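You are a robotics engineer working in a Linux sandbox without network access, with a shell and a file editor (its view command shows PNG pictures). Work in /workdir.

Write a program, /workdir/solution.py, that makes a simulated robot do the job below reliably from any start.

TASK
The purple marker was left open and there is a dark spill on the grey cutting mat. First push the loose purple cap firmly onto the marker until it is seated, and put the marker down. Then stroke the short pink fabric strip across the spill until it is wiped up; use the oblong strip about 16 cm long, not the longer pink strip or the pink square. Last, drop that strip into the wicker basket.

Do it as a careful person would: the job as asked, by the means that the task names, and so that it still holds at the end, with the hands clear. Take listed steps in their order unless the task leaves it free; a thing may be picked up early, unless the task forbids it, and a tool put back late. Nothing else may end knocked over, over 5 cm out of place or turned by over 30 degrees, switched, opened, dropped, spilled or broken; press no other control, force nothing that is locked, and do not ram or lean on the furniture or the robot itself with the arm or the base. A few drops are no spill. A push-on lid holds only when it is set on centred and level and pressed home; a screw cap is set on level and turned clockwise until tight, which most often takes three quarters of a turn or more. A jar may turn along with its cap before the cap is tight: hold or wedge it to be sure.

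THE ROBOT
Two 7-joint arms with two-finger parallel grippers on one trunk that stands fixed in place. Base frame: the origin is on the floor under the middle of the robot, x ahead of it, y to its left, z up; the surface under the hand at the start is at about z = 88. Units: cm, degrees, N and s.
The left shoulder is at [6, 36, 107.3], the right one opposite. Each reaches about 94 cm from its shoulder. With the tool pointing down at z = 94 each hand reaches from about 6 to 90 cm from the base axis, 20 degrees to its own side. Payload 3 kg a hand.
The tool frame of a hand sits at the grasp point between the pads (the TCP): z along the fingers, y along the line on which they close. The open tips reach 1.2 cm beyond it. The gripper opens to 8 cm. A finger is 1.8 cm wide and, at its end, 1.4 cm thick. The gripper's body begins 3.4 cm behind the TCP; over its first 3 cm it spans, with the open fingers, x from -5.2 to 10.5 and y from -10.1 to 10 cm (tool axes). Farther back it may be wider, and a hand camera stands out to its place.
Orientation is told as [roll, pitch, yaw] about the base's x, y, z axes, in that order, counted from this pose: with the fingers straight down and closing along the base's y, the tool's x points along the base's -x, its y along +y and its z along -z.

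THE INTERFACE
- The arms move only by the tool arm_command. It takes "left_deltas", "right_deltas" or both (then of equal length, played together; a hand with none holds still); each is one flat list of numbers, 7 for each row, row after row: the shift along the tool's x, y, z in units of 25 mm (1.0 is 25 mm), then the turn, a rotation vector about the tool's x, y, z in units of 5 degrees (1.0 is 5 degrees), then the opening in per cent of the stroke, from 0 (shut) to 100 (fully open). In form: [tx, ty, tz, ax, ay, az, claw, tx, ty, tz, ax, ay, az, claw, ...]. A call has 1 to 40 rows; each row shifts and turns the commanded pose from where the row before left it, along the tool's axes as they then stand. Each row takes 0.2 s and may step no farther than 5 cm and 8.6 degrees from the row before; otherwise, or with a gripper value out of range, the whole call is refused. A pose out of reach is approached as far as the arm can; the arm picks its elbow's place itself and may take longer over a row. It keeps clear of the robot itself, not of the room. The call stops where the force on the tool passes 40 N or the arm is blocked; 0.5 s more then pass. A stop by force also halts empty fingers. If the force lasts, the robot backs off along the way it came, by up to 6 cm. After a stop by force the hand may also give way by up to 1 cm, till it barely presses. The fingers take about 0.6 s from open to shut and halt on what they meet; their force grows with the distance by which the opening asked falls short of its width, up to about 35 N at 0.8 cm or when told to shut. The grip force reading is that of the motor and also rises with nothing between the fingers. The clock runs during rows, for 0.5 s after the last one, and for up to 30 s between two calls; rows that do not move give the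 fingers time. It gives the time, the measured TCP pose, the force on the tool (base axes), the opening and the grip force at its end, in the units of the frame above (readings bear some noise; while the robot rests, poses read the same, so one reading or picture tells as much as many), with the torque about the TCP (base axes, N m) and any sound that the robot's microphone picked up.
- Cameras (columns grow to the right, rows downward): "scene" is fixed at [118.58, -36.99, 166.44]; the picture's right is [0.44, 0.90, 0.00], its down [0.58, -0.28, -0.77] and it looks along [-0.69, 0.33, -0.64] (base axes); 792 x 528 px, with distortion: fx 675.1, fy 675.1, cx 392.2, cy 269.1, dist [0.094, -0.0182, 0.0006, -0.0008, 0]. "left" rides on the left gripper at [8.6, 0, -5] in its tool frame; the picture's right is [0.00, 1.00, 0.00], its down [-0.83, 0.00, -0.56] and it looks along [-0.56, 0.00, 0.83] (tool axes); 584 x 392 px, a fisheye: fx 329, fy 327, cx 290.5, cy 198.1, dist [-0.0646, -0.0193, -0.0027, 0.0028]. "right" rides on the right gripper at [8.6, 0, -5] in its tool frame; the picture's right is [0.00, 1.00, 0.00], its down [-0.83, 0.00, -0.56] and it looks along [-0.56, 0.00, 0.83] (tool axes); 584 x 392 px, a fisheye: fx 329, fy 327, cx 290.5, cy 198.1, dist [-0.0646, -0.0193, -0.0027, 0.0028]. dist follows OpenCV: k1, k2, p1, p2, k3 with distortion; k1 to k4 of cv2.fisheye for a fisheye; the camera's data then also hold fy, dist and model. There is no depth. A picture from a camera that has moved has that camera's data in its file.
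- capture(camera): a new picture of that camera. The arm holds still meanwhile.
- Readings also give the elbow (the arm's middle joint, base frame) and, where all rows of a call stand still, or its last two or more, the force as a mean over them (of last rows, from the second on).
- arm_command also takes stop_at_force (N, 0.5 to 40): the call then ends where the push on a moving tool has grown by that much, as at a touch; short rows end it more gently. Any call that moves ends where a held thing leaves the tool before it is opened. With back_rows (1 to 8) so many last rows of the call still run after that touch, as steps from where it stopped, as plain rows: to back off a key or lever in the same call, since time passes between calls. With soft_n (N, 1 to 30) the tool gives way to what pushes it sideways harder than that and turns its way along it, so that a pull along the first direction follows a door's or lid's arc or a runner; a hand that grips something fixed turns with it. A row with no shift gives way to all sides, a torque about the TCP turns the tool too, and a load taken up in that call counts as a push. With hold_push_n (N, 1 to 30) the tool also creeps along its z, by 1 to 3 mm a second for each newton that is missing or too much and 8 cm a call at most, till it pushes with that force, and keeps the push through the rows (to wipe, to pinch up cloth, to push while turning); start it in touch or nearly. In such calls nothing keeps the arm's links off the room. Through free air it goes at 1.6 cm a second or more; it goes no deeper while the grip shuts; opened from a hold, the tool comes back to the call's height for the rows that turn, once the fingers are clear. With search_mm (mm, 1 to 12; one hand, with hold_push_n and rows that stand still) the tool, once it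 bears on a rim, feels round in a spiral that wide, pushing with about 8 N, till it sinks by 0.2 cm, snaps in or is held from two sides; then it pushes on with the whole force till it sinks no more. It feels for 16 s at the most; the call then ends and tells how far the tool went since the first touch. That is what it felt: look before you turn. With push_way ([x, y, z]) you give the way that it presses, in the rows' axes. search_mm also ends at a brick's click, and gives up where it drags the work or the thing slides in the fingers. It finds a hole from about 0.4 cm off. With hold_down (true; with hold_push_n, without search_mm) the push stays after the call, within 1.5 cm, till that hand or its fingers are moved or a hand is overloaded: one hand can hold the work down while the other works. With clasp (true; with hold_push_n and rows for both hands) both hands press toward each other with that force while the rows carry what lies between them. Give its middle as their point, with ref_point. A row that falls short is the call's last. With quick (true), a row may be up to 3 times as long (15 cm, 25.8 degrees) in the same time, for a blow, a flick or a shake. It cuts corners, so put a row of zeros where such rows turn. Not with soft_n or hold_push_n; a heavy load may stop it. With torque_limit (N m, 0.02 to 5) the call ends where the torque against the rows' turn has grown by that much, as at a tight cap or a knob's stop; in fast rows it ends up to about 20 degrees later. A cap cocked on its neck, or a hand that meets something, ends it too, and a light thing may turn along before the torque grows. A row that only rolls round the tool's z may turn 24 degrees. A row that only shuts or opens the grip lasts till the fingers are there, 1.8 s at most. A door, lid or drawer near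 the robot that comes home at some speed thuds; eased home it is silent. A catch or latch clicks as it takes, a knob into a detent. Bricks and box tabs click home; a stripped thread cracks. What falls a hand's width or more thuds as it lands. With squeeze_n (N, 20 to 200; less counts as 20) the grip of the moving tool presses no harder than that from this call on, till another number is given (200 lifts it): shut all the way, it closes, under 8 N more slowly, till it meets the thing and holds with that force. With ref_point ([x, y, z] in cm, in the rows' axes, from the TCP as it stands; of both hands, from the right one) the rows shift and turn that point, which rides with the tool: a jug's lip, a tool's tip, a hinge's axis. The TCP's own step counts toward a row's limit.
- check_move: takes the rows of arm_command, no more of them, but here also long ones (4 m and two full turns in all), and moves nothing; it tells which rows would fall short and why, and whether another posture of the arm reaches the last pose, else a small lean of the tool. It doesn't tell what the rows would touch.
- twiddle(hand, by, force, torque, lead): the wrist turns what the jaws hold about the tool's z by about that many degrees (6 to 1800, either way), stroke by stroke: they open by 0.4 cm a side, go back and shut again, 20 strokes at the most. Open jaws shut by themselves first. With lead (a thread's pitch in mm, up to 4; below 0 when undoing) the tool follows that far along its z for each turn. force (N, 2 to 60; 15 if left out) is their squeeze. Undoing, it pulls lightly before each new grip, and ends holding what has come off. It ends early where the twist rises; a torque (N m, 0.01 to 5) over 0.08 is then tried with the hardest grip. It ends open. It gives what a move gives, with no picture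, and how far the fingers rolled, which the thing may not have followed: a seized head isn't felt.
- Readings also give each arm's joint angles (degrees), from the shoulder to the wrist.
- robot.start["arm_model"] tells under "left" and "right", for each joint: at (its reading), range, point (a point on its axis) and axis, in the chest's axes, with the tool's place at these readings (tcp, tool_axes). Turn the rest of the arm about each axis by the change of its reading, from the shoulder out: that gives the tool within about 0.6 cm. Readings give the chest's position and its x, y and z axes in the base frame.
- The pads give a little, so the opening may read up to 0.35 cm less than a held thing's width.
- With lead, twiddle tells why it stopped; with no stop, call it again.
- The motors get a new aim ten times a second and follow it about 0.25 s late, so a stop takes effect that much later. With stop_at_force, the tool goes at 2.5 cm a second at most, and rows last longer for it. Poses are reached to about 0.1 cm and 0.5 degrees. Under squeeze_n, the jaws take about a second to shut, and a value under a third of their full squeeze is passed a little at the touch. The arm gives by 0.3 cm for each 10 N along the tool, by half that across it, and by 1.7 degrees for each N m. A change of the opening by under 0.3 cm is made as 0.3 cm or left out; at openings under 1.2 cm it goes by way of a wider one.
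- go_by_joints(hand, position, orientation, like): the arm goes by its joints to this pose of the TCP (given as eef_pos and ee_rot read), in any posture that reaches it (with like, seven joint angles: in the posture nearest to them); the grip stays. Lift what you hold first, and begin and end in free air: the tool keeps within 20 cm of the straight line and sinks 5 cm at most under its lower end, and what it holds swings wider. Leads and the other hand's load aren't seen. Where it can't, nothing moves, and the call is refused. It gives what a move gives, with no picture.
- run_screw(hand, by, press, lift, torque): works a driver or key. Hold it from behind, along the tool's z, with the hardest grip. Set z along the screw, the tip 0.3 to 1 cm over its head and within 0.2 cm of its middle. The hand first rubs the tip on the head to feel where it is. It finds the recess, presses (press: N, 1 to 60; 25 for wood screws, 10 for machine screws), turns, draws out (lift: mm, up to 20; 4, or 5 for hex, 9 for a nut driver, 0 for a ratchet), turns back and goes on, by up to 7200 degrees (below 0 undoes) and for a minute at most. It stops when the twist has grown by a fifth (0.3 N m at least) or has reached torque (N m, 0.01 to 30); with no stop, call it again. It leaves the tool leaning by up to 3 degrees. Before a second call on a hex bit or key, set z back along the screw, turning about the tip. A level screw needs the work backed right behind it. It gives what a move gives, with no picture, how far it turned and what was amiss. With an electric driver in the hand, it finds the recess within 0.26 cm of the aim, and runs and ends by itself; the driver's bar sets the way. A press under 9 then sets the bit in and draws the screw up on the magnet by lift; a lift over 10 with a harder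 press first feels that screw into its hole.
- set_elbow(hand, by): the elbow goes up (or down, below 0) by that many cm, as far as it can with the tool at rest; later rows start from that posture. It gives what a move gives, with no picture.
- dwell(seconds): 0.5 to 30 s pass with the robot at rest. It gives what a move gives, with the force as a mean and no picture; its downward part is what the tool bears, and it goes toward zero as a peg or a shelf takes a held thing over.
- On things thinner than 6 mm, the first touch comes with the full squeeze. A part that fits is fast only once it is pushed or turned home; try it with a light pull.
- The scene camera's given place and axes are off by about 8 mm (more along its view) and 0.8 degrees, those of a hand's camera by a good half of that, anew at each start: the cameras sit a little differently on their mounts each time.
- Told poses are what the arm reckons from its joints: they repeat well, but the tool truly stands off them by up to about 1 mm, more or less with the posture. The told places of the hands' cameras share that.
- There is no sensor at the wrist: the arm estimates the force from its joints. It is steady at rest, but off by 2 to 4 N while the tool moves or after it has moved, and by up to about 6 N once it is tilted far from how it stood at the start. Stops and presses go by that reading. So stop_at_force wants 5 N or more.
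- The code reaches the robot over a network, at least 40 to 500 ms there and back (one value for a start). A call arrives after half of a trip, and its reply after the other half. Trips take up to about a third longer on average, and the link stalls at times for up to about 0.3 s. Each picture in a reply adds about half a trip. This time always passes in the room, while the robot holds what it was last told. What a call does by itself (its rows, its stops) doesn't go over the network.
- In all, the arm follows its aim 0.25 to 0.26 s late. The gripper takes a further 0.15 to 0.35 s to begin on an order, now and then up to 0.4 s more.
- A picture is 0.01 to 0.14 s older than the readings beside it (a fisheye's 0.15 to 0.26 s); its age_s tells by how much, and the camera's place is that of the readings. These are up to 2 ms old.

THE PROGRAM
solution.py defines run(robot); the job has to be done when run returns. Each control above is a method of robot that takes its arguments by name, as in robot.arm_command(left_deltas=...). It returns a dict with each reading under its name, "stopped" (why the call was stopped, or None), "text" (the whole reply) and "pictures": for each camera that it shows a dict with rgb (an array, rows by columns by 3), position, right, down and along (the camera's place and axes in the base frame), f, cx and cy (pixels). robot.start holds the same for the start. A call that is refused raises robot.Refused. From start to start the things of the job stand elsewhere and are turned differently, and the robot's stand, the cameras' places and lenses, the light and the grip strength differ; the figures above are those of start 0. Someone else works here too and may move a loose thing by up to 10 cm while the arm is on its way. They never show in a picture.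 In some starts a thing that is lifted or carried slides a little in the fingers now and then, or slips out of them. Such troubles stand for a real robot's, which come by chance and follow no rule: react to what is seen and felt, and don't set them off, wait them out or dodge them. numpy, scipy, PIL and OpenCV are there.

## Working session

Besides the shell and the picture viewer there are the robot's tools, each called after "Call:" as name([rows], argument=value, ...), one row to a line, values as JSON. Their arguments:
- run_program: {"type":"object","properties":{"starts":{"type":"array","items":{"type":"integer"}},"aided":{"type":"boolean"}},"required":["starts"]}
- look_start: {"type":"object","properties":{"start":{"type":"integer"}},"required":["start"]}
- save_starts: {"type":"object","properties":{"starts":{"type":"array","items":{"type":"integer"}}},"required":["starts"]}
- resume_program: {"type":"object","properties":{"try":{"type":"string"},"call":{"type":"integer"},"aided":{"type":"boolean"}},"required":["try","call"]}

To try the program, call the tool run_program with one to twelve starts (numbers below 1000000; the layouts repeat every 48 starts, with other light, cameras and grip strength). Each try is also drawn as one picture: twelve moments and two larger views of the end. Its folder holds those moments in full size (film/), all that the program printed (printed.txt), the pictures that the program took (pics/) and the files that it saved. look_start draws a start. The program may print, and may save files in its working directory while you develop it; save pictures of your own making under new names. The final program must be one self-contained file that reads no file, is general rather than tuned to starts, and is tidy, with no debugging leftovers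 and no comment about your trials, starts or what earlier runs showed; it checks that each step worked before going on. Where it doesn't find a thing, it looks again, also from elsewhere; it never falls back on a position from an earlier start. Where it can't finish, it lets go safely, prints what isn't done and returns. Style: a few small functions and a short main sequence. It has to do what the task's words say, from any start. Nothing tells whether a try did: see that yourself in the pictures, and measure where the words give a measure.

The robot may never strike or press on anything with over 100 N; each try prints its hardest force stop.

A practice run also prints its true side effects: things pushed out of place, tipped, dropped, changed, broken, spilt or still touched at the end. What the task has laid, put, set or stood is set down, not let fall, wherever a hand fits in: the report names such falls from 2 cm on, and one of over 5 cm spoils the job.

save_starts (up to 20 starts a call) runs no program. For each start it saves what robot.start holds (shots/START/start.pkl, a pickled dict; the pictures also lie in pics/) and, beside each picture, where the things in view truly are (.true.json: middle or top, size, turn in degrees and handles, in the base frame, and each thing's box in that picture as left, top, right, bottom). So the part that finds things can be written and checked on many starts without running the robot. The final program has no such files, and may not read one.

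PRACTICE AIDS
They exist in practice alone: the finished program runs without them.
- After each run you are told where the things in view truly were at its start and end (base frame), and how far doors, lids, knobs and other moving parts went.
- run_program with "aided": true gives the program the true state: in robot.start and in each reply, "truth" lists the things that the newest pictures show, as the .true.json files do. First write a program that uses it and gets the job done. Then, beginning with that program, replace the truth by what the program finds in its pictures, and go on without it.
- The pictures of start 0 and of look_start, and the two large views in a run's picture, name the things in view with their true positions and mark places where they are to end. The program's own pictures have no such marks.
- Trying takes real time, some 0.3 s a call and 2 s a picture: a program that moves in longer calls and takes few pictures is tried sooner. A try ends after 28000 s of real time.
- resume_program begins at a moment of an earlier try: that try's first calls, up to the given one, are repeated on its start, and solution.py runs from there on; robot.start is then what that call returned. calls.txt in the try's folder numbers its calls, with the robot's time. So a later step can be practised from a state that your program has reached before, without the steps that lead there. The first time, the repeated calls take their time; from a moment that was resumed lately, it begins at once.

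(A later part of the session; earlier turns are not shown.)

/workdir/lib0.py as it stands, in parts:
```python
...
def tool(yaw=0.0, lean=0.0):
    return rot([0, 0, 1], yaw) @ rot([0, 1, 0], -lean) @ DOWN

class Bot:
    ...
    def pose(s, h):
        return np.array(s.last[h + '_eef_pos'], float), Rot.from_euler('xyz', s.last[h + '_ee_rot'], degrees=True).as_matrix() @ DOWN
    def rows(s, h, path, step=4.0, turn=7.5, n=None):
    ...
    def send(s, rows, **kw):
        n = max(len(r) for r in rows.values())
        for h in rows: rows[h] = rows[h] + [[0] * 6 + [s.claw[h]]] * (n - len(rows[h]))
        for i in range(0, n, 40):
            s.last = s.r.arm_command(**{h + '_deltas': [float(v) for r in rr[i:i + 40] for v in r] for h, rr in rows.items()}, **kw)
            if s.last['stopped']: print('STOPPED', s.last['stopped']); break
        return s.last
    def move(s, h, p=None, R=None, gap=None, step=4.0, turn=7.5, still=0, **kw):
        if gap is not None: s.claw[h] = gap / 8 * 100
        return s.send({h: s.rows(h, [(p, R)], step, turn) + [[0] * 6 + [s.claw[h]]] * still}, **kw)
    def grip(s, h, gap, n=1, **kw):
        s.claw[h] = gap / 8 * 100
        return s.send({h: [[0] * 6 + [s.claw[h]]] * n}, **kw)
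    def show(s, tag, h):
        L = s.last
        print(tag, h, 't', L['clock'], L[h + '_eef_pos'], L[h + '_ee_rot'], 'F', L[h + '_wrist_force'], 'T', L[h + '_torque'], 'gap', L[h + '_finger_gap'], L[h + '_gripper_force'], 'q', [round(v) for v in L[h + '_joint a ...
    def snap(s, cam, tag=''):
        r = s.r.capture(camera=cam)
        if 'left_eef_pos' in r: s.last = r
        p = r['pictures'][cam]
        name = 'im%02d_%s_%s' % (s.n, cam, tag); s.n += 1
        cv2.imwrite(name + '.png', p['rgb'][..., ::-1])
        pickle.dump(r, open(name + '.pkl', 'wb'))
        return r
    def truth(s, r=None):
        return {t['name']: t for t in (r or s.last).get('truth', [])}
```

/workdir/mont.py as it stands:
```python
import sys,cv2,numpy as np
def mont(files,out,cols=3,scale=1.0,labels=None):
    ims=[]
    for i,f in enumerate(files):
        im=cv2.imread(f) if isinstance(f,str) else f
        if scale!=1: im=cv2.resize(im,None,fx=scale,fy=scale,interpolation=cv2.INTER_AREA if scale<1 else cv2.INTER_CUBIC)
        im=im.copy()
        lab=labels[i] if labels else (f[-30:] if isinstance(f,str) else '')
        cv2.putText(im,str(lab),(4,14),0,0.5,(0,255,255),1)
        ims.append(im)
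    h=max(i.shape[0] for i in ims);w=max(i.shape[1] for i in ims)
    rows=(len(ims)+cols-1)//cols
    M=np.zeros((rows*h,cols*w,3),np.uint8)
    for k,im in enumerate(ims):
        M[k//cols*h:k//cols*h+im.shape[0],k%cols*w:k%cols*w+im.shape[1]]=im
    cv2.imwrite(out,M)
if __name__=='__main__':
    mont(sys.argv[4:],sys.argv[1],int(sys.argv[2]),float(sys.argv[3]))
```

View /workdir/v/a.png

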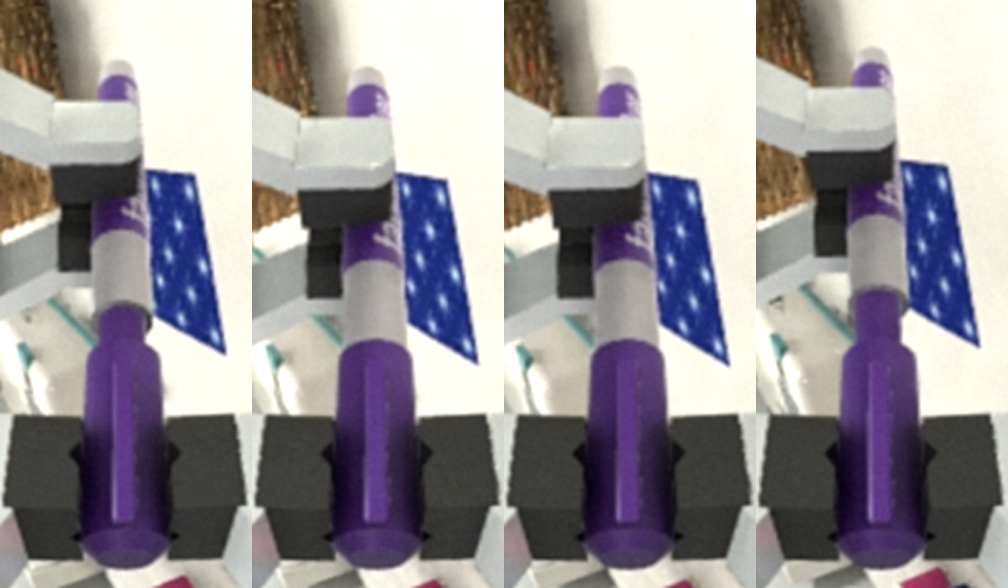

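```bash
cd /workdir; cat > e4.py <<'E'
def tshow(b, r):
    T = b.truth(r)
    for n in ('short pink fabric strip', 'cream fabric offcut', 'blue fabric offcut'):
        if n in T: print('   ', n, T[n]['centre'], T[n]['own_corners'], T[n]['top_z'])

def run(robot):
    b = Bot(robot)
    T = b.truth(robot.start)
    st = np.array(T['short pink fabric strip']['centre']) + [-0.5, 0, 0]
    b.move('right', [66, -3, 104], tool(75))
    R = tool(0, 10)
    b.move('left', st + [0, 0, 10], R, gap=4); b.show('over', 'left')
    b.move('left', st + [0, 0, 2.2], R, step=2); b.show('near', 'left')
    b.move('left', st + [0, 0, 0.3], R, step=0.2, stop_at_force=5); b.show('touch', 'left'); tshow(b, b.snap('left', 'touch'))
    b.grip('left', 4, n=4, hold_push_n=5); b.show('press', 'left')
    b.grip('left', 0, n=6, hold_push_n=5); b.show('pinch', 'left'); tshow(b, b.snap('left', 'pinch')); b.snap('right', 'pinch')
    p, R = b.pose('left')
    b.move('left', p + [0, 0, 1.0], R); b.show('up', 'left')
    b.move('left', p + [-10, 0, 1.0], R, step=1); b.show('drag', 'left'); tshow(b, b.snap('left', 'drag')); b.snap('right', 'drag')
    b.move('left', [68, 21.5, p[2] + 1.0], tool(0), step=1); b.show('drag', 'left'); b.snap('left', 'before')
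    b.grip('left', 0, n=6, hold_push_n=5); b.show('press', 'left')
    p, R = b.pose('left')
    b.move('left', p + [-14, 0, 0], R, step=1, hold_push_n=5); b.show('wipe1', 'left'); tshow(b, b.snap('right', 'w1')); b.snap('scene', 'w1')
    p, R = b.pose('left')
    b.move('left', p + [14, 0, 0], R, step=1, hold_push_n=5); b.show('wipe2', 'left'); tshow(b, b.snap('left', 'w2')); b.snap('right', 'w2')
    b.move('left', [66, 21.5, 103], tool(0), step=2); b.show('up', 'left'); tshow(b, b.snap('left', 'up')); b.snap('right', 'up'); b.snap('scene', 'up')
E
cat lib0.py e4.py > solution.py
```

```text
(no output)
```

Call:
run_program(starts=[0], aided=true)

```text
start 0: the program ran to its end; ended at 46 s after 26 calls; force stops 0; side effects: pink strip short is still touched; picture: runs/006_start0/film.png
truly, at the start (base frame, cm): purple fabric marker middle [44.9, 15.4, 88.5], turned -88.0 degrees; short pink fabric strip middle [81.8, 19.8, 88.3], its own corners [[79.0, 27.8, 88.3], [78.3, 11.9, 88.3], [84.6, 11.6, 88.3], [85.4, 27.7, 88.3]], 100% lying open; wicker basket middle [51.4, -35.5, 93.5], turned 93.0 degrees; thread tension dial middle [77.2, -25.8, 112.3], turned to 90.0 degrees (shut 0.0, open 180.0); purple marker cap middle [40.1, 25.2, 89.8], turned -88.0 degrees; thread take-up lever middle [78.5, -29.5, 114.1], slid to 0.0 (shut -0.1, open 4.0); start and stop key middle [77.7, -25.2, 105.5], slid to -0.0 (shut 0.0, open 0.3); backstitch key middle [77.8, -27.6, 105.5], slid to -0.0 (shut 0.0, open 0.3); blue star square middle [60.5, -8.0, 88.0], its own corners [[54.1, -3.0, 88.0], [55.5, -14.3, 88.0], [66.8, -13.0, 88.0], [65.4, -1.7, 88.0]], 100% lying open; pink flower square middle [60.5, -22.0, 88.0], its own corners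 [[55.3, -15.8, 88.0], [54.4, -27.2, 88.0], [65.7, -28.2, 88.0], [66.6, -16.9, 88.0]], 100% lying open; red dotted scrap middle [50.1, -30.4, 88.9], its own corners [[50.4, -34.8, 88.9], [54.0, -28.8, 88.9], [49.8, -26.1, 88.9], [46.1, -32.1, 88.9]], 100% lying open; needle bar middle [82.0, -26.7, 102.9], slid to 0.0 (shut 0.0, open 3.0); bobbin cover middle [75.4, -26.9, 95.5], slid to 0.0 (shut 0.0, open 3.4); presser bar middle [83.7, -26.6, 102.3], slid to 0.8 (shut 0.0, open 0.8); bobbin middle [77.4, -26.8, 94.7], turned -88.0 degrees; bobbin middle [73.1, -13.0, 88.6], turned -88.0 degrees
truly, at the end (base frame, cm): purple fabric marker middle [44.9, 15.4, 88.5], turned -88.0 degrees; short pink fabric strip middle [66.1, 21.5, 99.1], its own corners [[62.7, 21.5, 95.6], [62.5, 21.5, 95.6], [68.8, 21.7, 95.1], [69.0, 21.8, 95.1]], 8% lying open; wicker basket middle [51.4, -35.5, 93.5], turned 93.0 degrees; blue star square middle [60.5, -8.0, 88.0], its own corners [[54.1, -3.0, 88.0], [55.5, -14.3, 88.0], [66.8, -13.0, 88.0], [65.4, -1.7, 88.0]], 100% lying open; bobbin middle [73.1, -13.0, 88.6], turned -88.0 degrees; bobbin middle [77.4, -14.0, 88.6], turned -88.0 degrees; empty bobbin middle [81.5, -12.6, 88.6], turned -88.0 degrees; pink flower square middle [60.5, -22.0, 88.0], its own corners [[55.3, -15.8, 88.0], [54.4, -27.2, 88.0], [65.7, -28.2, 88.0], [66.6, -16.9, 88.0]], 100% lying open; blue fabric offcut middle [87.4, 19.1, 88.3], its own corners [[85.8, 24.3, 88.3], [86.9, 12.2, 88.3], [90.5, 12.5, 88.3], [88.8, 19.3, 88.3]], 100% lying open; empty bobbin middle [85.7, -13.7, 88.6], turned -88.0 degrees; cream fabric offcut middle [87.0, 24.8, 88.4], its own corners [[84.5, 29.2, 88.4], [84.6, 25.6, 88.4], [91.2, 19.3, 88.3], [93.4, 22.0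, 88.3]], 100% lying open; purple marker cap middle [40.1, 25.2, 89.8], turned -88.0 degrees; presser foot middle [83.1, -26.6, 97.3], slid to -0.0 (shut 0.0, open 0.4); feed dogs middle [82.4, -26.6, 95.5], slid to 0.0 (shut 0.0, open 0.3); thread spool middle [95.4, -6.6, 90.6], turned -68.0 degrees; small lint brush middle [96.1, 0.9, 88.4], turned -8.0 degrees
truly, parts that move: thread tension dial turns from 0 (shut) to 180 (open) degrees: 90 at the start, 90 to 90 on the way, 90 at the end; thread take-up lever slides from -1 (shut) to 40 (open) mm: 0 at the start, 0 to 0 on the way, 0 at the end; start and stop key slides from 0 (shut) to 3 (open) mm: -0 at the start, -0 to -0 on the way, -0 at the end; backstitch key slides from 0 (shut) to 3 (open) mm: -0 at the start, -0 to -0 on the way, -0 at the end; needle bar slides from 0 (shut) to 30 (open) mm: 0 at the start, 0 to 0 on the way, 0 at the end; bobbin cover slides from 0 (shut) to 34 (open) mm: 0 at the start, 0 to 0 on the way, 0 at the end; presser bar slides from 0 (shut) to 8 (open) mm: 8 at the start, 8 to 8 on the way, 8 at the end; presser foot slides from 0 (shut) to 4 (open) mm: -0 at the start, -0 to -0 on the way, -0 at the end
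0.1] F [0.1, 1.0, 0.1] T [-0.1, 0.03, -0.01] gap 0.2 3.1 q [9, 46, 5, 78, -8, 47, 17] []
drag left t 25.4 [71.41, 19.79, 90.8] [0.0, -10.2, -0.1] F [0.3, 0.8, 1.1] T [0.19, 0.01, 0.1] gap 0.2 3.8 q [9, 28, 5, 107, -8, 35, 20] []
    short pink fabric strip [72.0, 19.7, 88.9] [[69.3, 25.8, 88.3], [68.9, 13.7, 88.3], [75.2, 14.0, 88.3], [75.7, 25.4, 88.3]] 91.4
    cream fabric offcut [87.0, 24.8, 88.4] [[84.5, 29.2, 88.4], [84.6, 25.6, 88.4], [91.2, 19.3, 88.3], [93.4, 22.0, 88.3]] 88.5
    blue fabric offcut [87.4, 19.1, 88.3] [[85.8, 24.3, 88.3], [86.9, 12.2, 88.3], [90.5, 12.5, 88.3], [88.8, 19.3, 88.3]] 88.3
drag left t 28.5 [67.98, 21.49, 90.77] [0.0, 0.0, -0.1] F [-0.1, -0.6, 1.4] T [0.24, -0.02, 0.01] gap 0.2 4.2 q [7, 26, 7, 107, -4, 46, 16] []
press left t 31.5 [67.97, 21.5, 90.27] [0.0, 0.0, -0.1] F [1.0, 1.2, 1.9] T [0.04, 0.15, 0.24] gap 0.2 3.5 q [7, 27, 7, 108, -4, 46, 16] []
wipe1 left t 35.3 [54.05, 21.41, 89.62] [0.0, -0.3, -0.1] F [2.8, 0.4, 4.8] T [0.11, 0.17, 0.03] gap 0.21 3.2 q [8, 9, 9, 137, -2, 34, 18] []
    short pink fabric strip [54.7, 21.3, 88.5] [[52.7, 27.7, 88.3], [51.5, 15.1, 88.3], [57.8, 15.4, 88.3], [58.9, 26.6, 88.3]] 90.3
    cream fabric offcut [87.0, 24.8, 88.4] [[84.5, 29.2, 88.4], [84.6, 25.6, 88.4], [91.2, 19.3, 88.3], [93.4, 22.0, 88.3]] 88.5
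    blue fabric offcut [87.4, 19.1, 88.3] [[85.8, 24.3, 88.3], [86.9, 12.2, 88.3], [90.5, 12.5, 88.3], [88.8, 19.3, 88.3]] 88.3
wipe2 left t 40.4 [67.91, 21.46, 89.62] [0.0, 0.1, 0.3] F [-5.3, 0.4, 6.2] T [-0.22, -0.22, 0.0] gap 0.21 4.0 q [7, 28, 7, 108, -4, 45, 16] []
    short pink fabric strip [67.6, 21.3, 88.5] [[63.0, 25.8, 88.3], [64.5, 15.6, 88.3], [70.8, 15.1, 88.3], [68.6, 27.8, 88.3]] 90.3
    cream fabric offcut [87.0, 24.8, 88.4] [[84.5, 29.2, 88.4], [84.6, 25.6, 88.4], [91.2, 19.3, 88.3], [93.4, 22.0, 88.3]] 88.5
    blue fabric offcut [87.4, 19.1, 88.3] [[85.8, 24.3, 88.3], [86.9, 12.2, 88.3], [90.5, 12.5, 88.3], [88.8, 19.3, 88.3]] 88.3
up left t 44.1 [66.02, 21.61, 102.87] [0.0, -0.2, -0.2] F [0.2, 0.8, -0.4] T [0.0, -0.02, -0.06] gap 0.2 3.3 q [6, 14, 8, 107, -2, 59, 15] []
    short pink fabric strip [66.1, 21.5, 99.1] [[62.7, 21.4, 95.6], [62.5, 21.4, 95.6], [68.8, 21.7, 95.1], [69.0, 21.7, 95.1]] 103.5
    cream fabric offcut [87.0, 24.8, 88.4] [[84.5, 29.2, 88.4], [84.6, 25.6, 88.4], [91.2, 19.3, 88.3], [93.4, 22.0, 88.3]] 88.5
    blue fabric offcut [87.4, 19.1, 88.3] [[85.8, 24.3, 88.3], [86.9, 12.2, 88.3], [90.5, 12.5, 88.3], [88.8, 19.3, 88.3]] 88.3
```

```bash
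cd /workdir; grep -v offcut runs/006_start0/printed.txt | head -10 | cut -c1-200; python3 - <<'E'
import cv2,glob
from mont import mont
fs=sorted(glob.glob(f'runs/006_start0/im*.png'))
ims=[cv2.resize(cv2.imread(f),(480,322),interpolation=cv2.INTER_AREA) for f in fs]
mont(ims,'v/a.png',4,1,[f[-18:] for f in fs])
E
```

```text
over left t 6.3 [81.24, 19.8, 98.31] [0.0, -9.9, -0.1] F [0.3, 1.8, 1.0] T [-0.14, 0.12, 0.08] gap 4.0 0.0 q [8, 40, 6, 75, -7, 55, 16] []
near left t 8.0 [81.43, 19.8, 90.49] [-0.1, -10.1, 0.0] F [-0.3, 1.4, 0.2] T [-0.18, -0.01, -0.04] gap 4.0 0.0 q [9, 46, 5, 78, -8, 47, 17] []
STOPPED stopped in row 6 (left hand): the force on the tool changed by as much as was asked; the commanded pose now lies on the row's line, as far along as the tool got
touch left t 10.3 [81.36, 19.83, 89.73] [0.0, -10.1, -0.1] F [0.9, 0.8, 0.5] T [-0.07, 0.13, 0.13] gap 4.0 0.1 q [9, 46, 5, 78, -8, 46, 17] ["stopped in row 6 (left hand): the force on the tool change
    short pink fabric strip [81.9, 19.8, 88.3] [[79.0, 27.8, 88.3], [78.3, 11.9, 88.3], [84.7, 11.6, 88.3], [85.4, 27.7, 88.3]] 88.3
press left t 12.7 [81.4, 19.82, 89.74] [0.0, -10.2, -0.1] F [0.8, 1.5, 4.8] T [-0.13, 0.18, 0.05] gap 4.0 0.2 q [9, 46, 5, 78, -8, 46, 17] []
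pinch left t 19.7 [81.41, 19.79, 89.74] [0.0, -10.3, -0.1] F [0.6, 0.5, 4.4] T [-0.12, 0.02, 0.02] gap 0.21 3.5 q [9, 46, 5, 78, -8, 46, 17] []
    short pink fabric strip [81.8, 19.8, 88.5] [[78.8, 25.8, 88.3], [78.4, 13.8, 88.3], [84.7, 13.6, 88.3], [85.2, 26.0, 88.3]] 90.3
up left t 22.4 [81.38, 19.79, 90.39] [0.0, -10.1, -0.1] F [0.1, 1.0, 0.1] T [-0.1, 0.03, -0.01] gap 0.2 3.1 q [9, 46, 5, 78, -8, 47, 17] []
drag left t 25.4 [71.41, 19.79, 90.8] [0.0, -10.2, -0.1] F [0.3, 0.8, 1.1] T [0.19, 0.01, 0.1] gap 0.2 3.8 q [9, 28, 5, 107, -8, 35, 20] []
```

View /workdir/v/a.png

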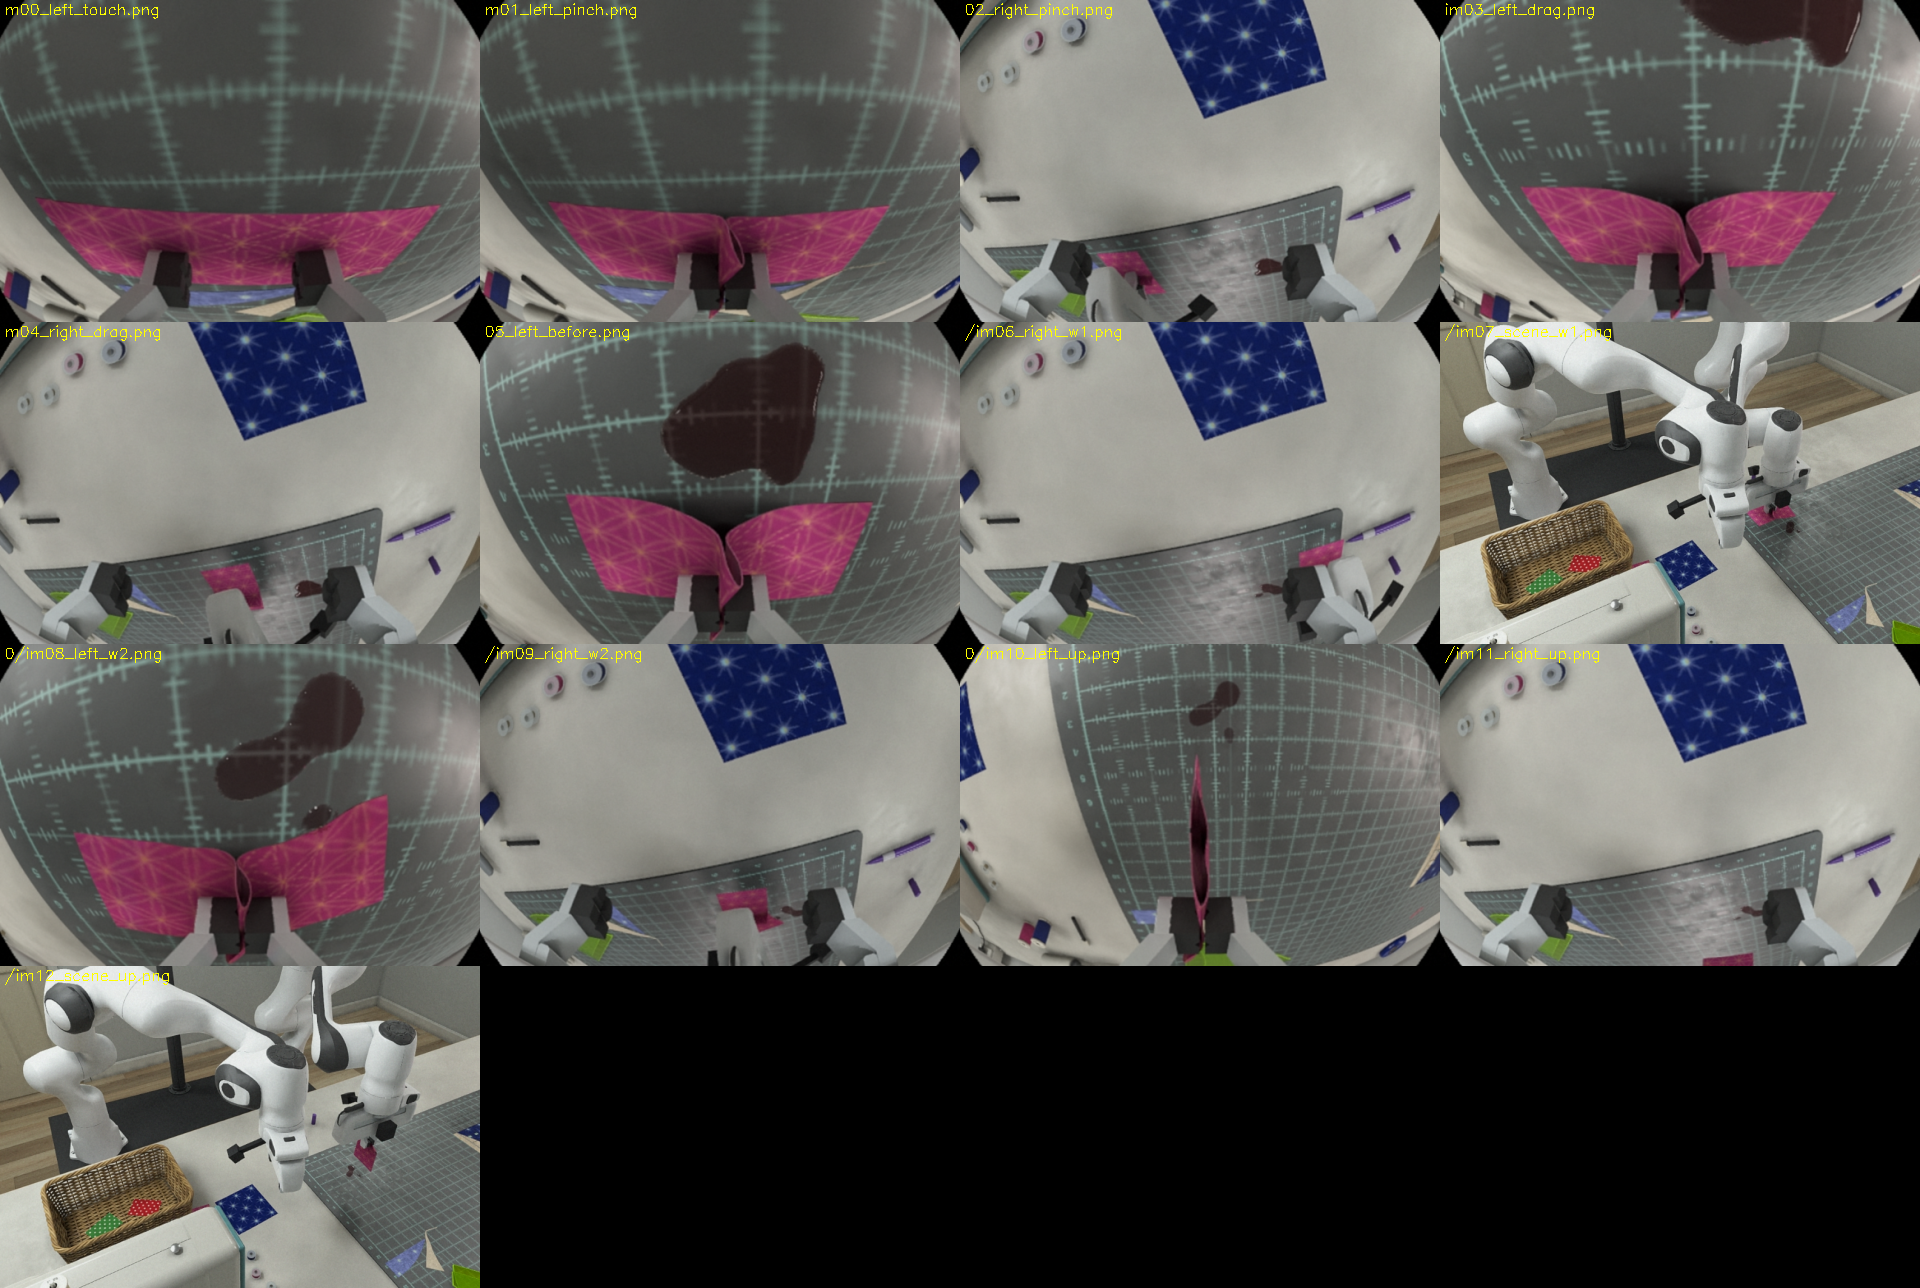

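```bash
cd /workdir; sed -n 18,26p runs/006_start0/calls.txt; cat > e5.py <<'E'
def tshow(b, r):
    T = b.truth(r)
    for n in ('short pink fabric strip',):
        if n in T: print('   ', n, T[n]['centre'], T[n]['own_corners'], T[n]['top_z'])

def run(robot):
    b = Bot(robot); b.claw = {'left': 0, 'right': 100}
    for i, y in enumerate([22.5, 22.5, 22.5]):
        p, R = b.pose('left')
        b.send({'left': b.rows('left', [([66, y, p[2]], R), ([56, y, p[2]], R), ([69, y, p[2]], R)], step=1.3)}, hold_push_n=5); b.show('wipe', 'left')
        tshow(b, b.snap('left', 'w'))
    b.move('right', [45, -35, 125], tool(0))
    b.move('left', [66, 21.5, 103], tool(0), step=2); b.show('up', 'left'); tshow(b, b.snap('left', 'up'))
    b.move('right', [25, -60, 125], tool(-30))
    b.move('left', [55, 10, 113], tool(-30), step=3); b.show('up', 'left')
    b.move('left', [51, -33, 111], tool(-57, 25), step=3); b.show('over', 'left'); tshow(b, b.snap('left', 'over'))
    b.move('left', [51, -33, 101], tool(-57, 25), step=2); b.show('in', 'left'); tshow(b, b.snap('left', 'in'))
    b.grip('left', 6); b.show('open', 'left')
    b.move('left', [51, -30, 115], tool(-57, 25), step=2); b.show('out', 'left'); tshow(b, b.snap('left', 'out'))
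E
cat lib0.py e5.py > solution.py
```

```text
18 35.7 s capture
19 36.4 s capture
20 40.4 s arm_command
21 40.9 s capture
22 41.6 s capture
23 44.1 s arm_command
24 44.6 s capture
25 45.4 s capture
26 46.0 s capture
```

Call:
resume_program(try="runs/006_start0", call=20, aided=true)

```text
start 0: the program ran to its end; ended at 82 s after 18 calls; force stops 0; side effects: none; picture: runs/007_start0/film.png
truly, at the start (base frame, cm): purple fabric marker middle [44.9, 15.4, 88.5], turned -88.0 degrees; short pink fabric strip middle [81.8, 19.8, 88.3], its own corners [[79.0, 27.8, 88.3], [78.3, 11.9, 88.3], [84.6, 11.6, 88.3], [85.4, 27.7, 88.3]], 100% lying open; wicker basket middle [51.4, -35.5, 93.5], turned 93.0 degrees; thread tension dial middle [77.2, -25.8, 112.3], turned to 90.0 degrees (shut 0.0, open 180.0); purple marker cap middle [40.1, 25.2, 89.8], turned -88.0 degrees; thread take-up lever middle [78.5, -29.5, 114.1], slid to 0.0 (shut -0.1, open 4.0); start and stop key middle [77.7, -25.2, 105.5], slid to -0.0 (shut 0.0, open 0.3); backstitch key middle [77.8, -27.6, 105.5], slid to -0.0 (shut 0.0, open 0.3); blue star square middle [60.5, -8.0, 88.0], its own corners [[54.1, -3.0, 88.0], [55.5, -14.3, 88.0], [66.8, -13.0, 88.0], [65.4, -1.7, 88.0]], 100% lying open; pink flower square middle [60.5, -22.0, 88.0], its own corners [[55.3, -15.8, 88.0], [54.4, -27.2, 88.0], [65.7, -28.2, 88.0], [66.6, -16.9, 88.0]], 100% lying open; red dotted scrap middle [50.1, -30.4, 88.9], its own corners [[50.4, -34.8, 88.9], [54.0, -28.8, 88.9], [49.8, -26.1, 88.9], [46.1, -32.1, 88.9]], 100% lying open; needle bar middle [82.0, -26.7, 102.9], slid to 0.0 (shut 0.0, open 3.0); bobbin cover middle [75.4, -26.9, 95.5], slid to 0.0 (shut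 0.0, open 3.4); presser bar middle [83.7, -26.6, 102.3], slid to 0.8 (shut 0.0, open 0.8); bobbin middle [77.4, -26.8, 94.7], turned -88.0 degrees; bobbin middle [73.1, -13.0, 88.6], turned -88.0 degrees
truly, at the end (base frame, cm): purple fabric marker middle [44.9, 15.4, 88.5], turned -88.0 degrees; short pink fabric strip middle [48.8, -36.3, 88.9], its own corners [[51.0, -32.3, 89.0], [50.8, -32.0, 88.9], [53.5, -37.5, 88.8], [53.6, -37.8, 88.8]], 55% lying open; wicker basket middle [51.4, -35.5, 93.5], turned 93.0 degrees; red dotted scrap middle [50.0, -30.5, 88.9], its own corners [[50.3, -34.8, 88.8], [54.0, -28.8, 88.9], [49.7, -26.2, 88.9], [46.1, -32.2, 88.9]], 100% lying open; thread tension dial middle [77.2, -25.8, 112.3], turned to 90.0 degrees (shut 0.0, open 180.0); thread take-up lever middle [78.5, -29.5, 114.1], slid to 0.0 (shut -0.1, open 4.0); green dotted scrap middle [51.5, -40.5, 88.8], its own corners [[55.5, -42.4, 88.8], [52.1, -36.3, 88.8], [47.7, -38.6, 88.8], [51.0, -44.7, 88.8]], 100% lying open; backstitch key middle [77.8, -27.6, 105.5], slid to -0.0 (shut 0.0, open 0.3); start and stop key middle [77.7, -25.2, 105.5], slid to -0.0 (shut 0.0, open 0.3); sewing speed slider middle [77.8, -42.2, 112.6], slid to 0.0 (shut 0.0, open 4.4); pink flower square middle [60.5, -22.0, 88.0], its own corners [[55.3, -15.8, 88.0], [54.4, -27.2, 88.0], [65.7, -28.2, 88.0], [66.6, -16.9, 88.0]], 100% lying open; bobbin cover middle [75.4, -26.9, 95.5], slid to 0.0 (shut 0.0, open 3.4); feed dog switch middle [74.3, -37.4, 92.8], slid to 0.0 (shut 0.0, open 2.0); needle bar middle [82.0, -26.7, 102.9], slid to 0.0 (shut 0.0, open 3.0); bobbin middle [77.4, -26.8, 94.7], turned -88.0 degrees; presser bar middle [83.7, -26.6, 102.3], slid to 0.8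 (shut 0.0, open 0.8)
truly, parts that move: thread tension dial turns from 0 (shut) to 180 (open) degrees: 90 at the start, 90 to 90 on the way, 90 at the end; thread take-up lever slides from -1 (shut) to 40 (open) mm: 0 at the start, 0 to 0 on the way, 0 at the end; start and stop key slides from 0 (shut) to 3 (open) mm: -0 at the start, -0 to -0 on the way, -0 at the end; backstitch key slides from 0 (shut) to 3 (open) mm: -0 at the start, -0 to -0 on the way, -0 at the end; needle bar slides from 0 (shut) to 30 (open) mm: 0 at the start, 0 to 0 on the way, 0 at the end; bobbin cover slides from 0 (shut) to 34 (open) mm: 0 at the start, 0 to 0 on the way, 0 at the end; presser bar slides from 0 (shut) to 8 (open) mm: 8 at the start, 8 to 8 on the way, 8 at the end; feed dog switch slides from 0 (shut) to 20 (open) mm: 0 at the start, 0 to 0 on the way, 0 at the end
wipe left t 45.4 [69.08, 22.5, 89.62] [0.0, 0.1, 0.3] F [-4.6, 1.3, 6.7] T [-0.24, -0.16, -0.04] gap 0.2 3.4 q [6, 29, 6, 105, -4, 46, 15] []
    short pink fabric strip [68.2, 22.3, 88.5] [[63.6, 26.2, 88.3], [64.4, 17.5, 88.3], [70.3, 16.0, 88.3], [69.0, 28.8, 88.3]] 90.2
wipe left t 51.2 [68.93, 22.57, 89.62] [0.0, 0.2, 0.3] F [-3.8, 0.5, 6.0] T [-0.14, 0.02, 0.04] gap 0.21 3.2 q [7, 29, 6, 106, -4, 46, 15] []
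    short pink fabric strip [68.1, 22.4, 88.5] [[63.6, 26.4, 88.3], [64.2, 17.7, 88.3], [70.1, 16.1, 88.3], [69.0, 28.7, 88.3]] 90.3
wipe left t 57.1 [68.97, 22.45, 89.62] [0.0, 0.2, 0.3] F [-3.4, 0.3, 5.3] T [-0.14, 0.08, 0.01] gap 0.21 3.0 q [7, 29, 6, 105, -4, 46, 15] []
    short pink fabric strip [68.1, 22.3, 88.5] [[63.6, 26.3, 88.3], [64.0, 17.8, 88.3], [69.8, 16.1, 88.3], [68.9, 28.5, 88.3]] 90.3
up left t 63.4 [66.01, 21.49, 102.89] [0.0, -0.2, -0.2] F [-0.2, 1.5, -0.8] T [-0.08, -0.04, -0.09] gap 0.2 3.9 q [7, 14, 7, 107, -2, 59, 15] []
    short pink fabric strip [66.0, 21.5, 99.1] [[62.6, 21.9, 95.7], [62.3, 21.9, 95.7], [68.5, 21.4, 95.1], [68.9, 21.4, 95.1]] 103.5
up left t 69.2 [54.95, 9.97, 113.0] [0.4, -0.1, -30.2] F [0.5, 0.3, 0.6] T [0.15, 0.13, 0.05] gap 0.2 3.9 q [13, -1, 15, 111, 0, 70, -2] []
over left t 73.2 [51.31, -32.96, 111.25] [-0.4, -24.9, -56.4] F [0.0, 1.1, 1.4] T [0.01, -0.04, -0.06] gap 0.18 34.8 q [42, 42, 23, 62, -18, 54, 8] []
    short pink fabric strip [52.1, -34.3, 107.9] [[51.9, -32.6, 103.4], [51.7, -32.4, 103.3], [53.7, -38.0, 105.3], [53.8, -38.2, 105.5]] 112.4
in left t 76.0 [50.9, -33.12, 101.03] [-0.1, -25.3, -57.0] F [-0.3, 0.0, 1.2] T [0.24, -0.06, 0.06] gap 0.18 34.8 q [42, 44, 21, 72, -21, 41, 10] []
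    short pink fabric strip [51.6, -34.5, 97.7] [[51.3, -32.9, 93.1], [51.1, -32.7, 93.0], [52.9, -38.3, 95.1], [53.1, -38.6, 95.3]] 102.2
open left t 78.5 [50.89, -33.12, 101.02] [-0.1, -25.3, -57.0] F [-0.2, 0.1, 1.0] T [0.25, -0.04, 0.03] gap 6.01 0.1 q [42, 44, 21, 72, -21, 41, 10] []
out left t 81.2 [51.01, -30.0, 114.93] [-0.1, -25.2, -57.0] F [-0.5, 1.0, 0.4] T [0.17, -0.1, 0.06] gap 6.01 0.1 q [39, 34, 24, 69, -16, 54, 6] []
    short pink fabric strip [48.8, -36.3, 88.9] [[51.0, -32.3, 89.0], [50.8, -32.0, 88.9], [53.5, -37.5, 88.8], [53.6, -37.8, 88.8]] 89.1
```

```bash
cd /workdir; python3 - <<'E'
import cv2,glob
from mont import mont
fs=sorted(glob.glob(f'runs/007_start0/im*.png'))
ims=[cv2.resize(cv2.imread(f),(480,322),interpolation=cv2.INTER_AREA) for f in fs]
mont(ims,'v/a.png',4,1,[f[-18:] for f in fs])
E
```

```text
(no output)
```

View /workdir/v/a.png

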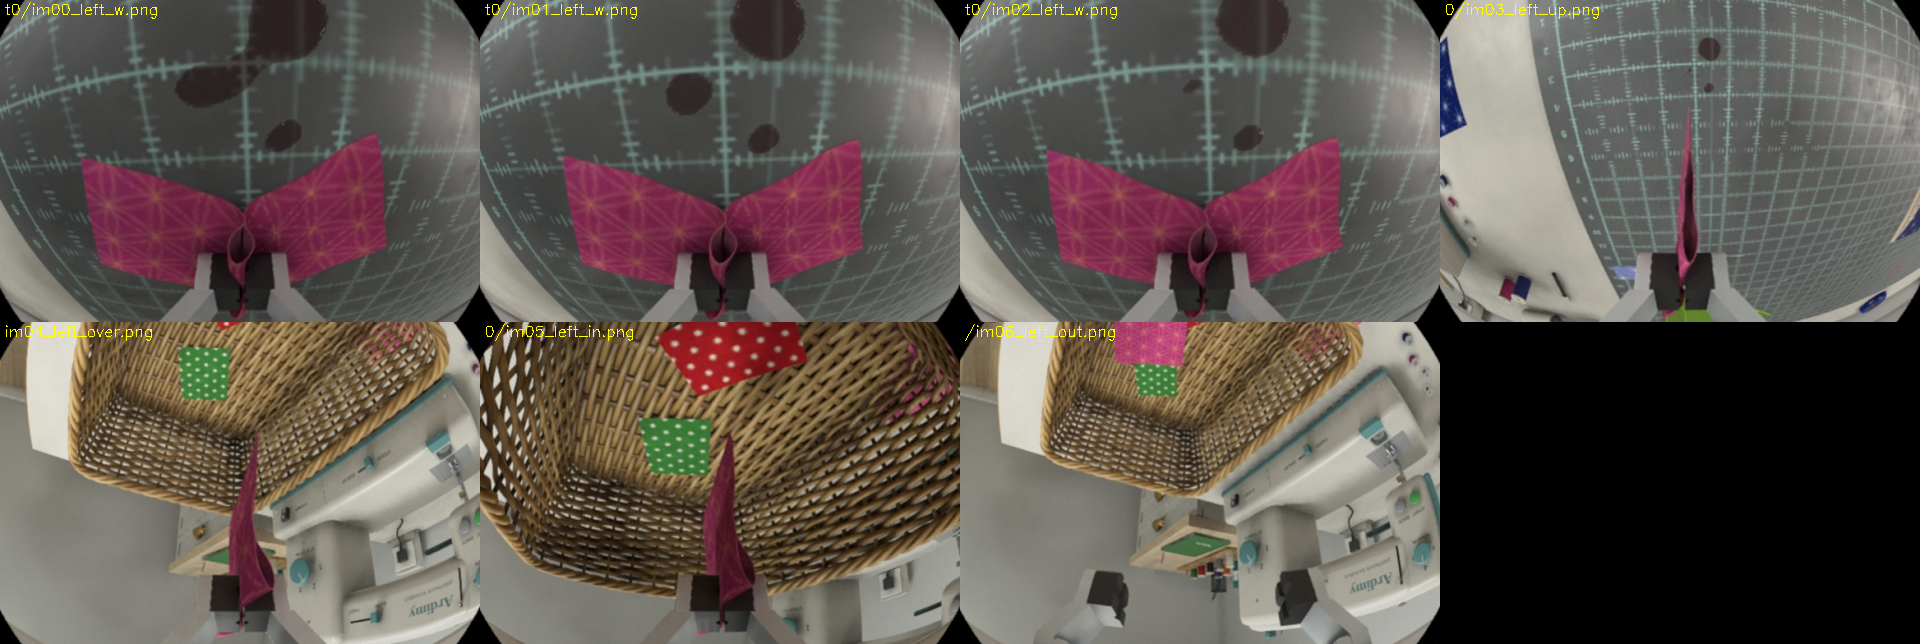

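```bash
cd /workdir; cat > e5.py <<'E'
def run(robot):
    b = Bot(robot); b.claw = {'left': 0, 'right': 100}
    for i, y in enumerate([25.5, 19.5, 20.5, 24.5]):
        p, R = b.pose('left')
        b.send({'left': b.rows('left', [([67, y, p[2]], R), ([56, y, p[2]], R), ([67, y, p[2]], R), ([68, 22.5, p[2]], R)], step=1.3)}, hold_push_n=5); b.show('wipe', 'left')
        b.snap('left', 'w')
E
cat lib0.py e5.py > solution.py
```

```text
(no output)
```

Call:
resume_program(try="runs/006_start0", call=20)

```text
start 0: the program ran to its end; ended at 67 s after 8 calls; force stops 0; side effects: pink strip short is still touched; picture: runs/008_start0/film.png
truly, at the start (base frame, cm): purple fabric marker middle [44.9, 15.4, 88.5], turned -88.0 degrees; short pink fabric strip middle [81.8, 19.8, 88.3], its own corners [[79.0, 27.8, 88.3], [78.3, 11.9, 88.3], [84.6, 11.6, 88.3], [85.4, 27.7, 88.3]], 100% lying open; wicker basket middle [51.4, -35.5, 93.5], turned 93.0 degrees; thread tension dial middle [77.2, -25.8, 112.3], turned to 90.0 degrees (shut 0.0, open 180.0); purple marker cap middle [40.1, 25.2, 89.8], turned -88.0 degrees; thread take-up lever middle [78.5, -29.5, 114.1], slid to 0.0 (shut -0.1, open 4.0); start and stop key middle [77.7, -25.2, 105.5], slid to -0.0 (shut 0.0, open 0.3); backstitch key middle [77.8, -27.6, 105.5], slid to -0.0 (shut 0.0, open 0.3); blue star square middle [60.5, -8.0, 88.0], its own corners [[54.1, -3.0, 88.0], [55.5, -14.3, 88.0], [66.8, -13.0, 88.0], [65.4, -1.7, 88.0]], 100% lying open; pink flower square middle [60.5, -22.0, 88.0], its own corners [[55.3, -15.8, 88.0], [54.4, -27.2, 88.0], [65.7, -28.2, 88.0], [66.6, -16.9, 88.0]], 100% lying open; red dotted scrap middle [50.1, -30.4, 88.9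], its own corners [[50.4, -34.8, 88.9], [54.0, -28.8, 88.9], [49.8, -26.1, 88.9], [46.1, -32.1, 88.9]], 100% lying open; needle bar middle [82.0, -26.7, 102.9], slid to 0.0 (shut 0.0, open 3.0); bobbin cover middle [75.4, -26.9, 95.5], slid to 0.0 (shut 0.0, open 3.4); presser bar middle [83.7, -26.6, 102.3], slid to 0.8 (shut 0.0, open 0.8); bobbin middle [77.4, -26.8, 94.7], turned -88.0 degrees; bobbin middle [73.1, -13.0, 88.6], turned -88.0 degrees
truly, at the end (base frame, cm): purple fabric marker middle [44.9, 15.4, 88.5], turned -88.0 degrees; short pink fabric strip middle [67.0, 23.0, 88.5], its own corners [[62.8, 27.0, 88.3], [62.3, 19.7, 88.3], [67.4, 17.2, 88.3], [67.7, 29.4, 88.3]], 67% lying open; wicker basket middle [51.4, -35.5, 93.5], turned 93.0 degrees; blue star square middle [60.5, -8.0, 88.0], its own corners [[54.1, -3.0, 88.0], [55.5, -14.3, 88.0], [66.8, -13.0, 88.0], [65.4, -1.7, 88.0]], 100% lying open; bobbin middle [73.1, -13.0, 88.6], turned -88.0 degrees; blue fabric offcut middle [87.4, 19.1, 88.3], its own corners [[85.8, 24.3, 88.3], [86.9, 12.2, 88.3], [90.5, 12.5, 88.3], [88.8, 19.3, 88.3]], 100% lying open; cream fabric offcut middle [87.0, 24.8, 88.4], its own corners [[84.5, 29.2, 88.4], [84.6, 25.6, 88.4], [91.2, 19.3, 88.3], [93.4, 22.0, 88.3]], 100% lying open; bobbin middle [77.4, -14.0, 88.6], turned -88.0 degrees; empty bobbin middle [81.5, -12.6, 88.6], turned -88.0 degrees; pink flower square middle [60.5, -22.0, 88.0], its own corners [[55.3, -15.8, 88.0], [54.4, -27.2, 88.0], [65.7, -28.2, 88.0], [66.6, -16.9, 88.0]], 100% lying open; empty bobbin middle [85.7, -13.7, 88.6], turned -88.0 degrees; purple marker cap middle [40.1, 25.2, 89.8], turned -88.0 degrees; thread spool middle [95.4, -6.6, 90.6], turned -68.0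 degrees; small lint brush middle [96.1, 0.9, 88.4], turned -8.0 degrees; red dotted scrap middle [50.1, -30.4, 88.9], its own corners [[50.4, -34.8, 88.9], [54.0, -28.8, 88.9], [49.8, -26.1, 88.9], [46.1, -32.1, 88.9]], 100% lying open; small green curve template middle [103.0, 27.6, 88.7], turned -88.0 degrees
truly, parts that move: thread tension dial turns from 0 (shut) to 180 (open) degrees: 90 at the start, 90 to 90 on the way, 90 at the end; thread take-up lever slides from -1 (shut) to 40 (open) mm: 0 at the start, 0 to 0 on the way, 0 at the end; start and stop key slides from 0 (shut) to 3 (open) mm: -0 at the start, -0 to -0 on the way, -0 at the end; backstitch key slides from 0 (shut) to 3 (open) mm: -0 at the start, -0 to -0 on the way, -0 at the end; needle bar slides from 0 (shut) to 30 (open) mm: 0 at the start, 0 to 0 on the way, 0 at the end; bobbin cover slides from 0 (shut) to 34 (open) mm: 0 at the start, 0 to 0 on the way, 0 at the end; presser bar slides from 0 (shut) to 8 (open) mm: 8 at the start, 8 to 8 on the way, 8 at the end
wipe left t 47.0 [68.17, 22.68, 89.62] [0.2, -0.1, 0.1] F [-0.5, 4.3, 6.5] T [-0.13, 0.15, 0.07] gap 0.18 35.4 q [6, 27, 6, 108, -4, 45, 15] []
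wipe left t 53.5 [67.95, 22.22, 89.61] [0.0, -0.1, 0.1] F [-1.0, -3.8, 6.1] T [-0.05, -0.22, 0.0] gap 0.18 35.4 q [7, 27, 6, 108, -4, 45, 15] []
wipe left t 59.6 [68.03, 22.5, 89.62] [0.0, -0.1, 0.1] F [-3.3, -3.5, 7.3] T [-0.06, -0.27, -0.06] gap 0.18 35.4 q [7, 27, 6, 108, -4, 45, 15] []
wipe left t 65.6 [68.03, 22.79, 89.65] [0.2, 0.0, 0.2] F [-1.1, 3.7, 4.0] T [-0.26, 0.22, -0.05] gap 0.18 35.2 q [7, 27, 6, 108, -4, 45, 15] []
```

```bash
cd /workdir; cat > mm.py <<'E'
import cv2,glob,sys
from mont import mont
fs=[]
for a in sys.argv[3:]: fs+=sorted(glob.glob(a))
w=int(sys.argv[2])
ims=[cv2.resize(cv2.imread(f),(w,int(w*0.67)),interpolation=cv2.INTER_AREA) for f in fs]
mont(ims,'v/a.png',int(sys.argv[1]),1,[f[5:].replace('start','').replace('.png','') for f in fs])
E
python3 mm.py 4 480 'runs/008_start0/im*.png'
```

```text
(no output)
```

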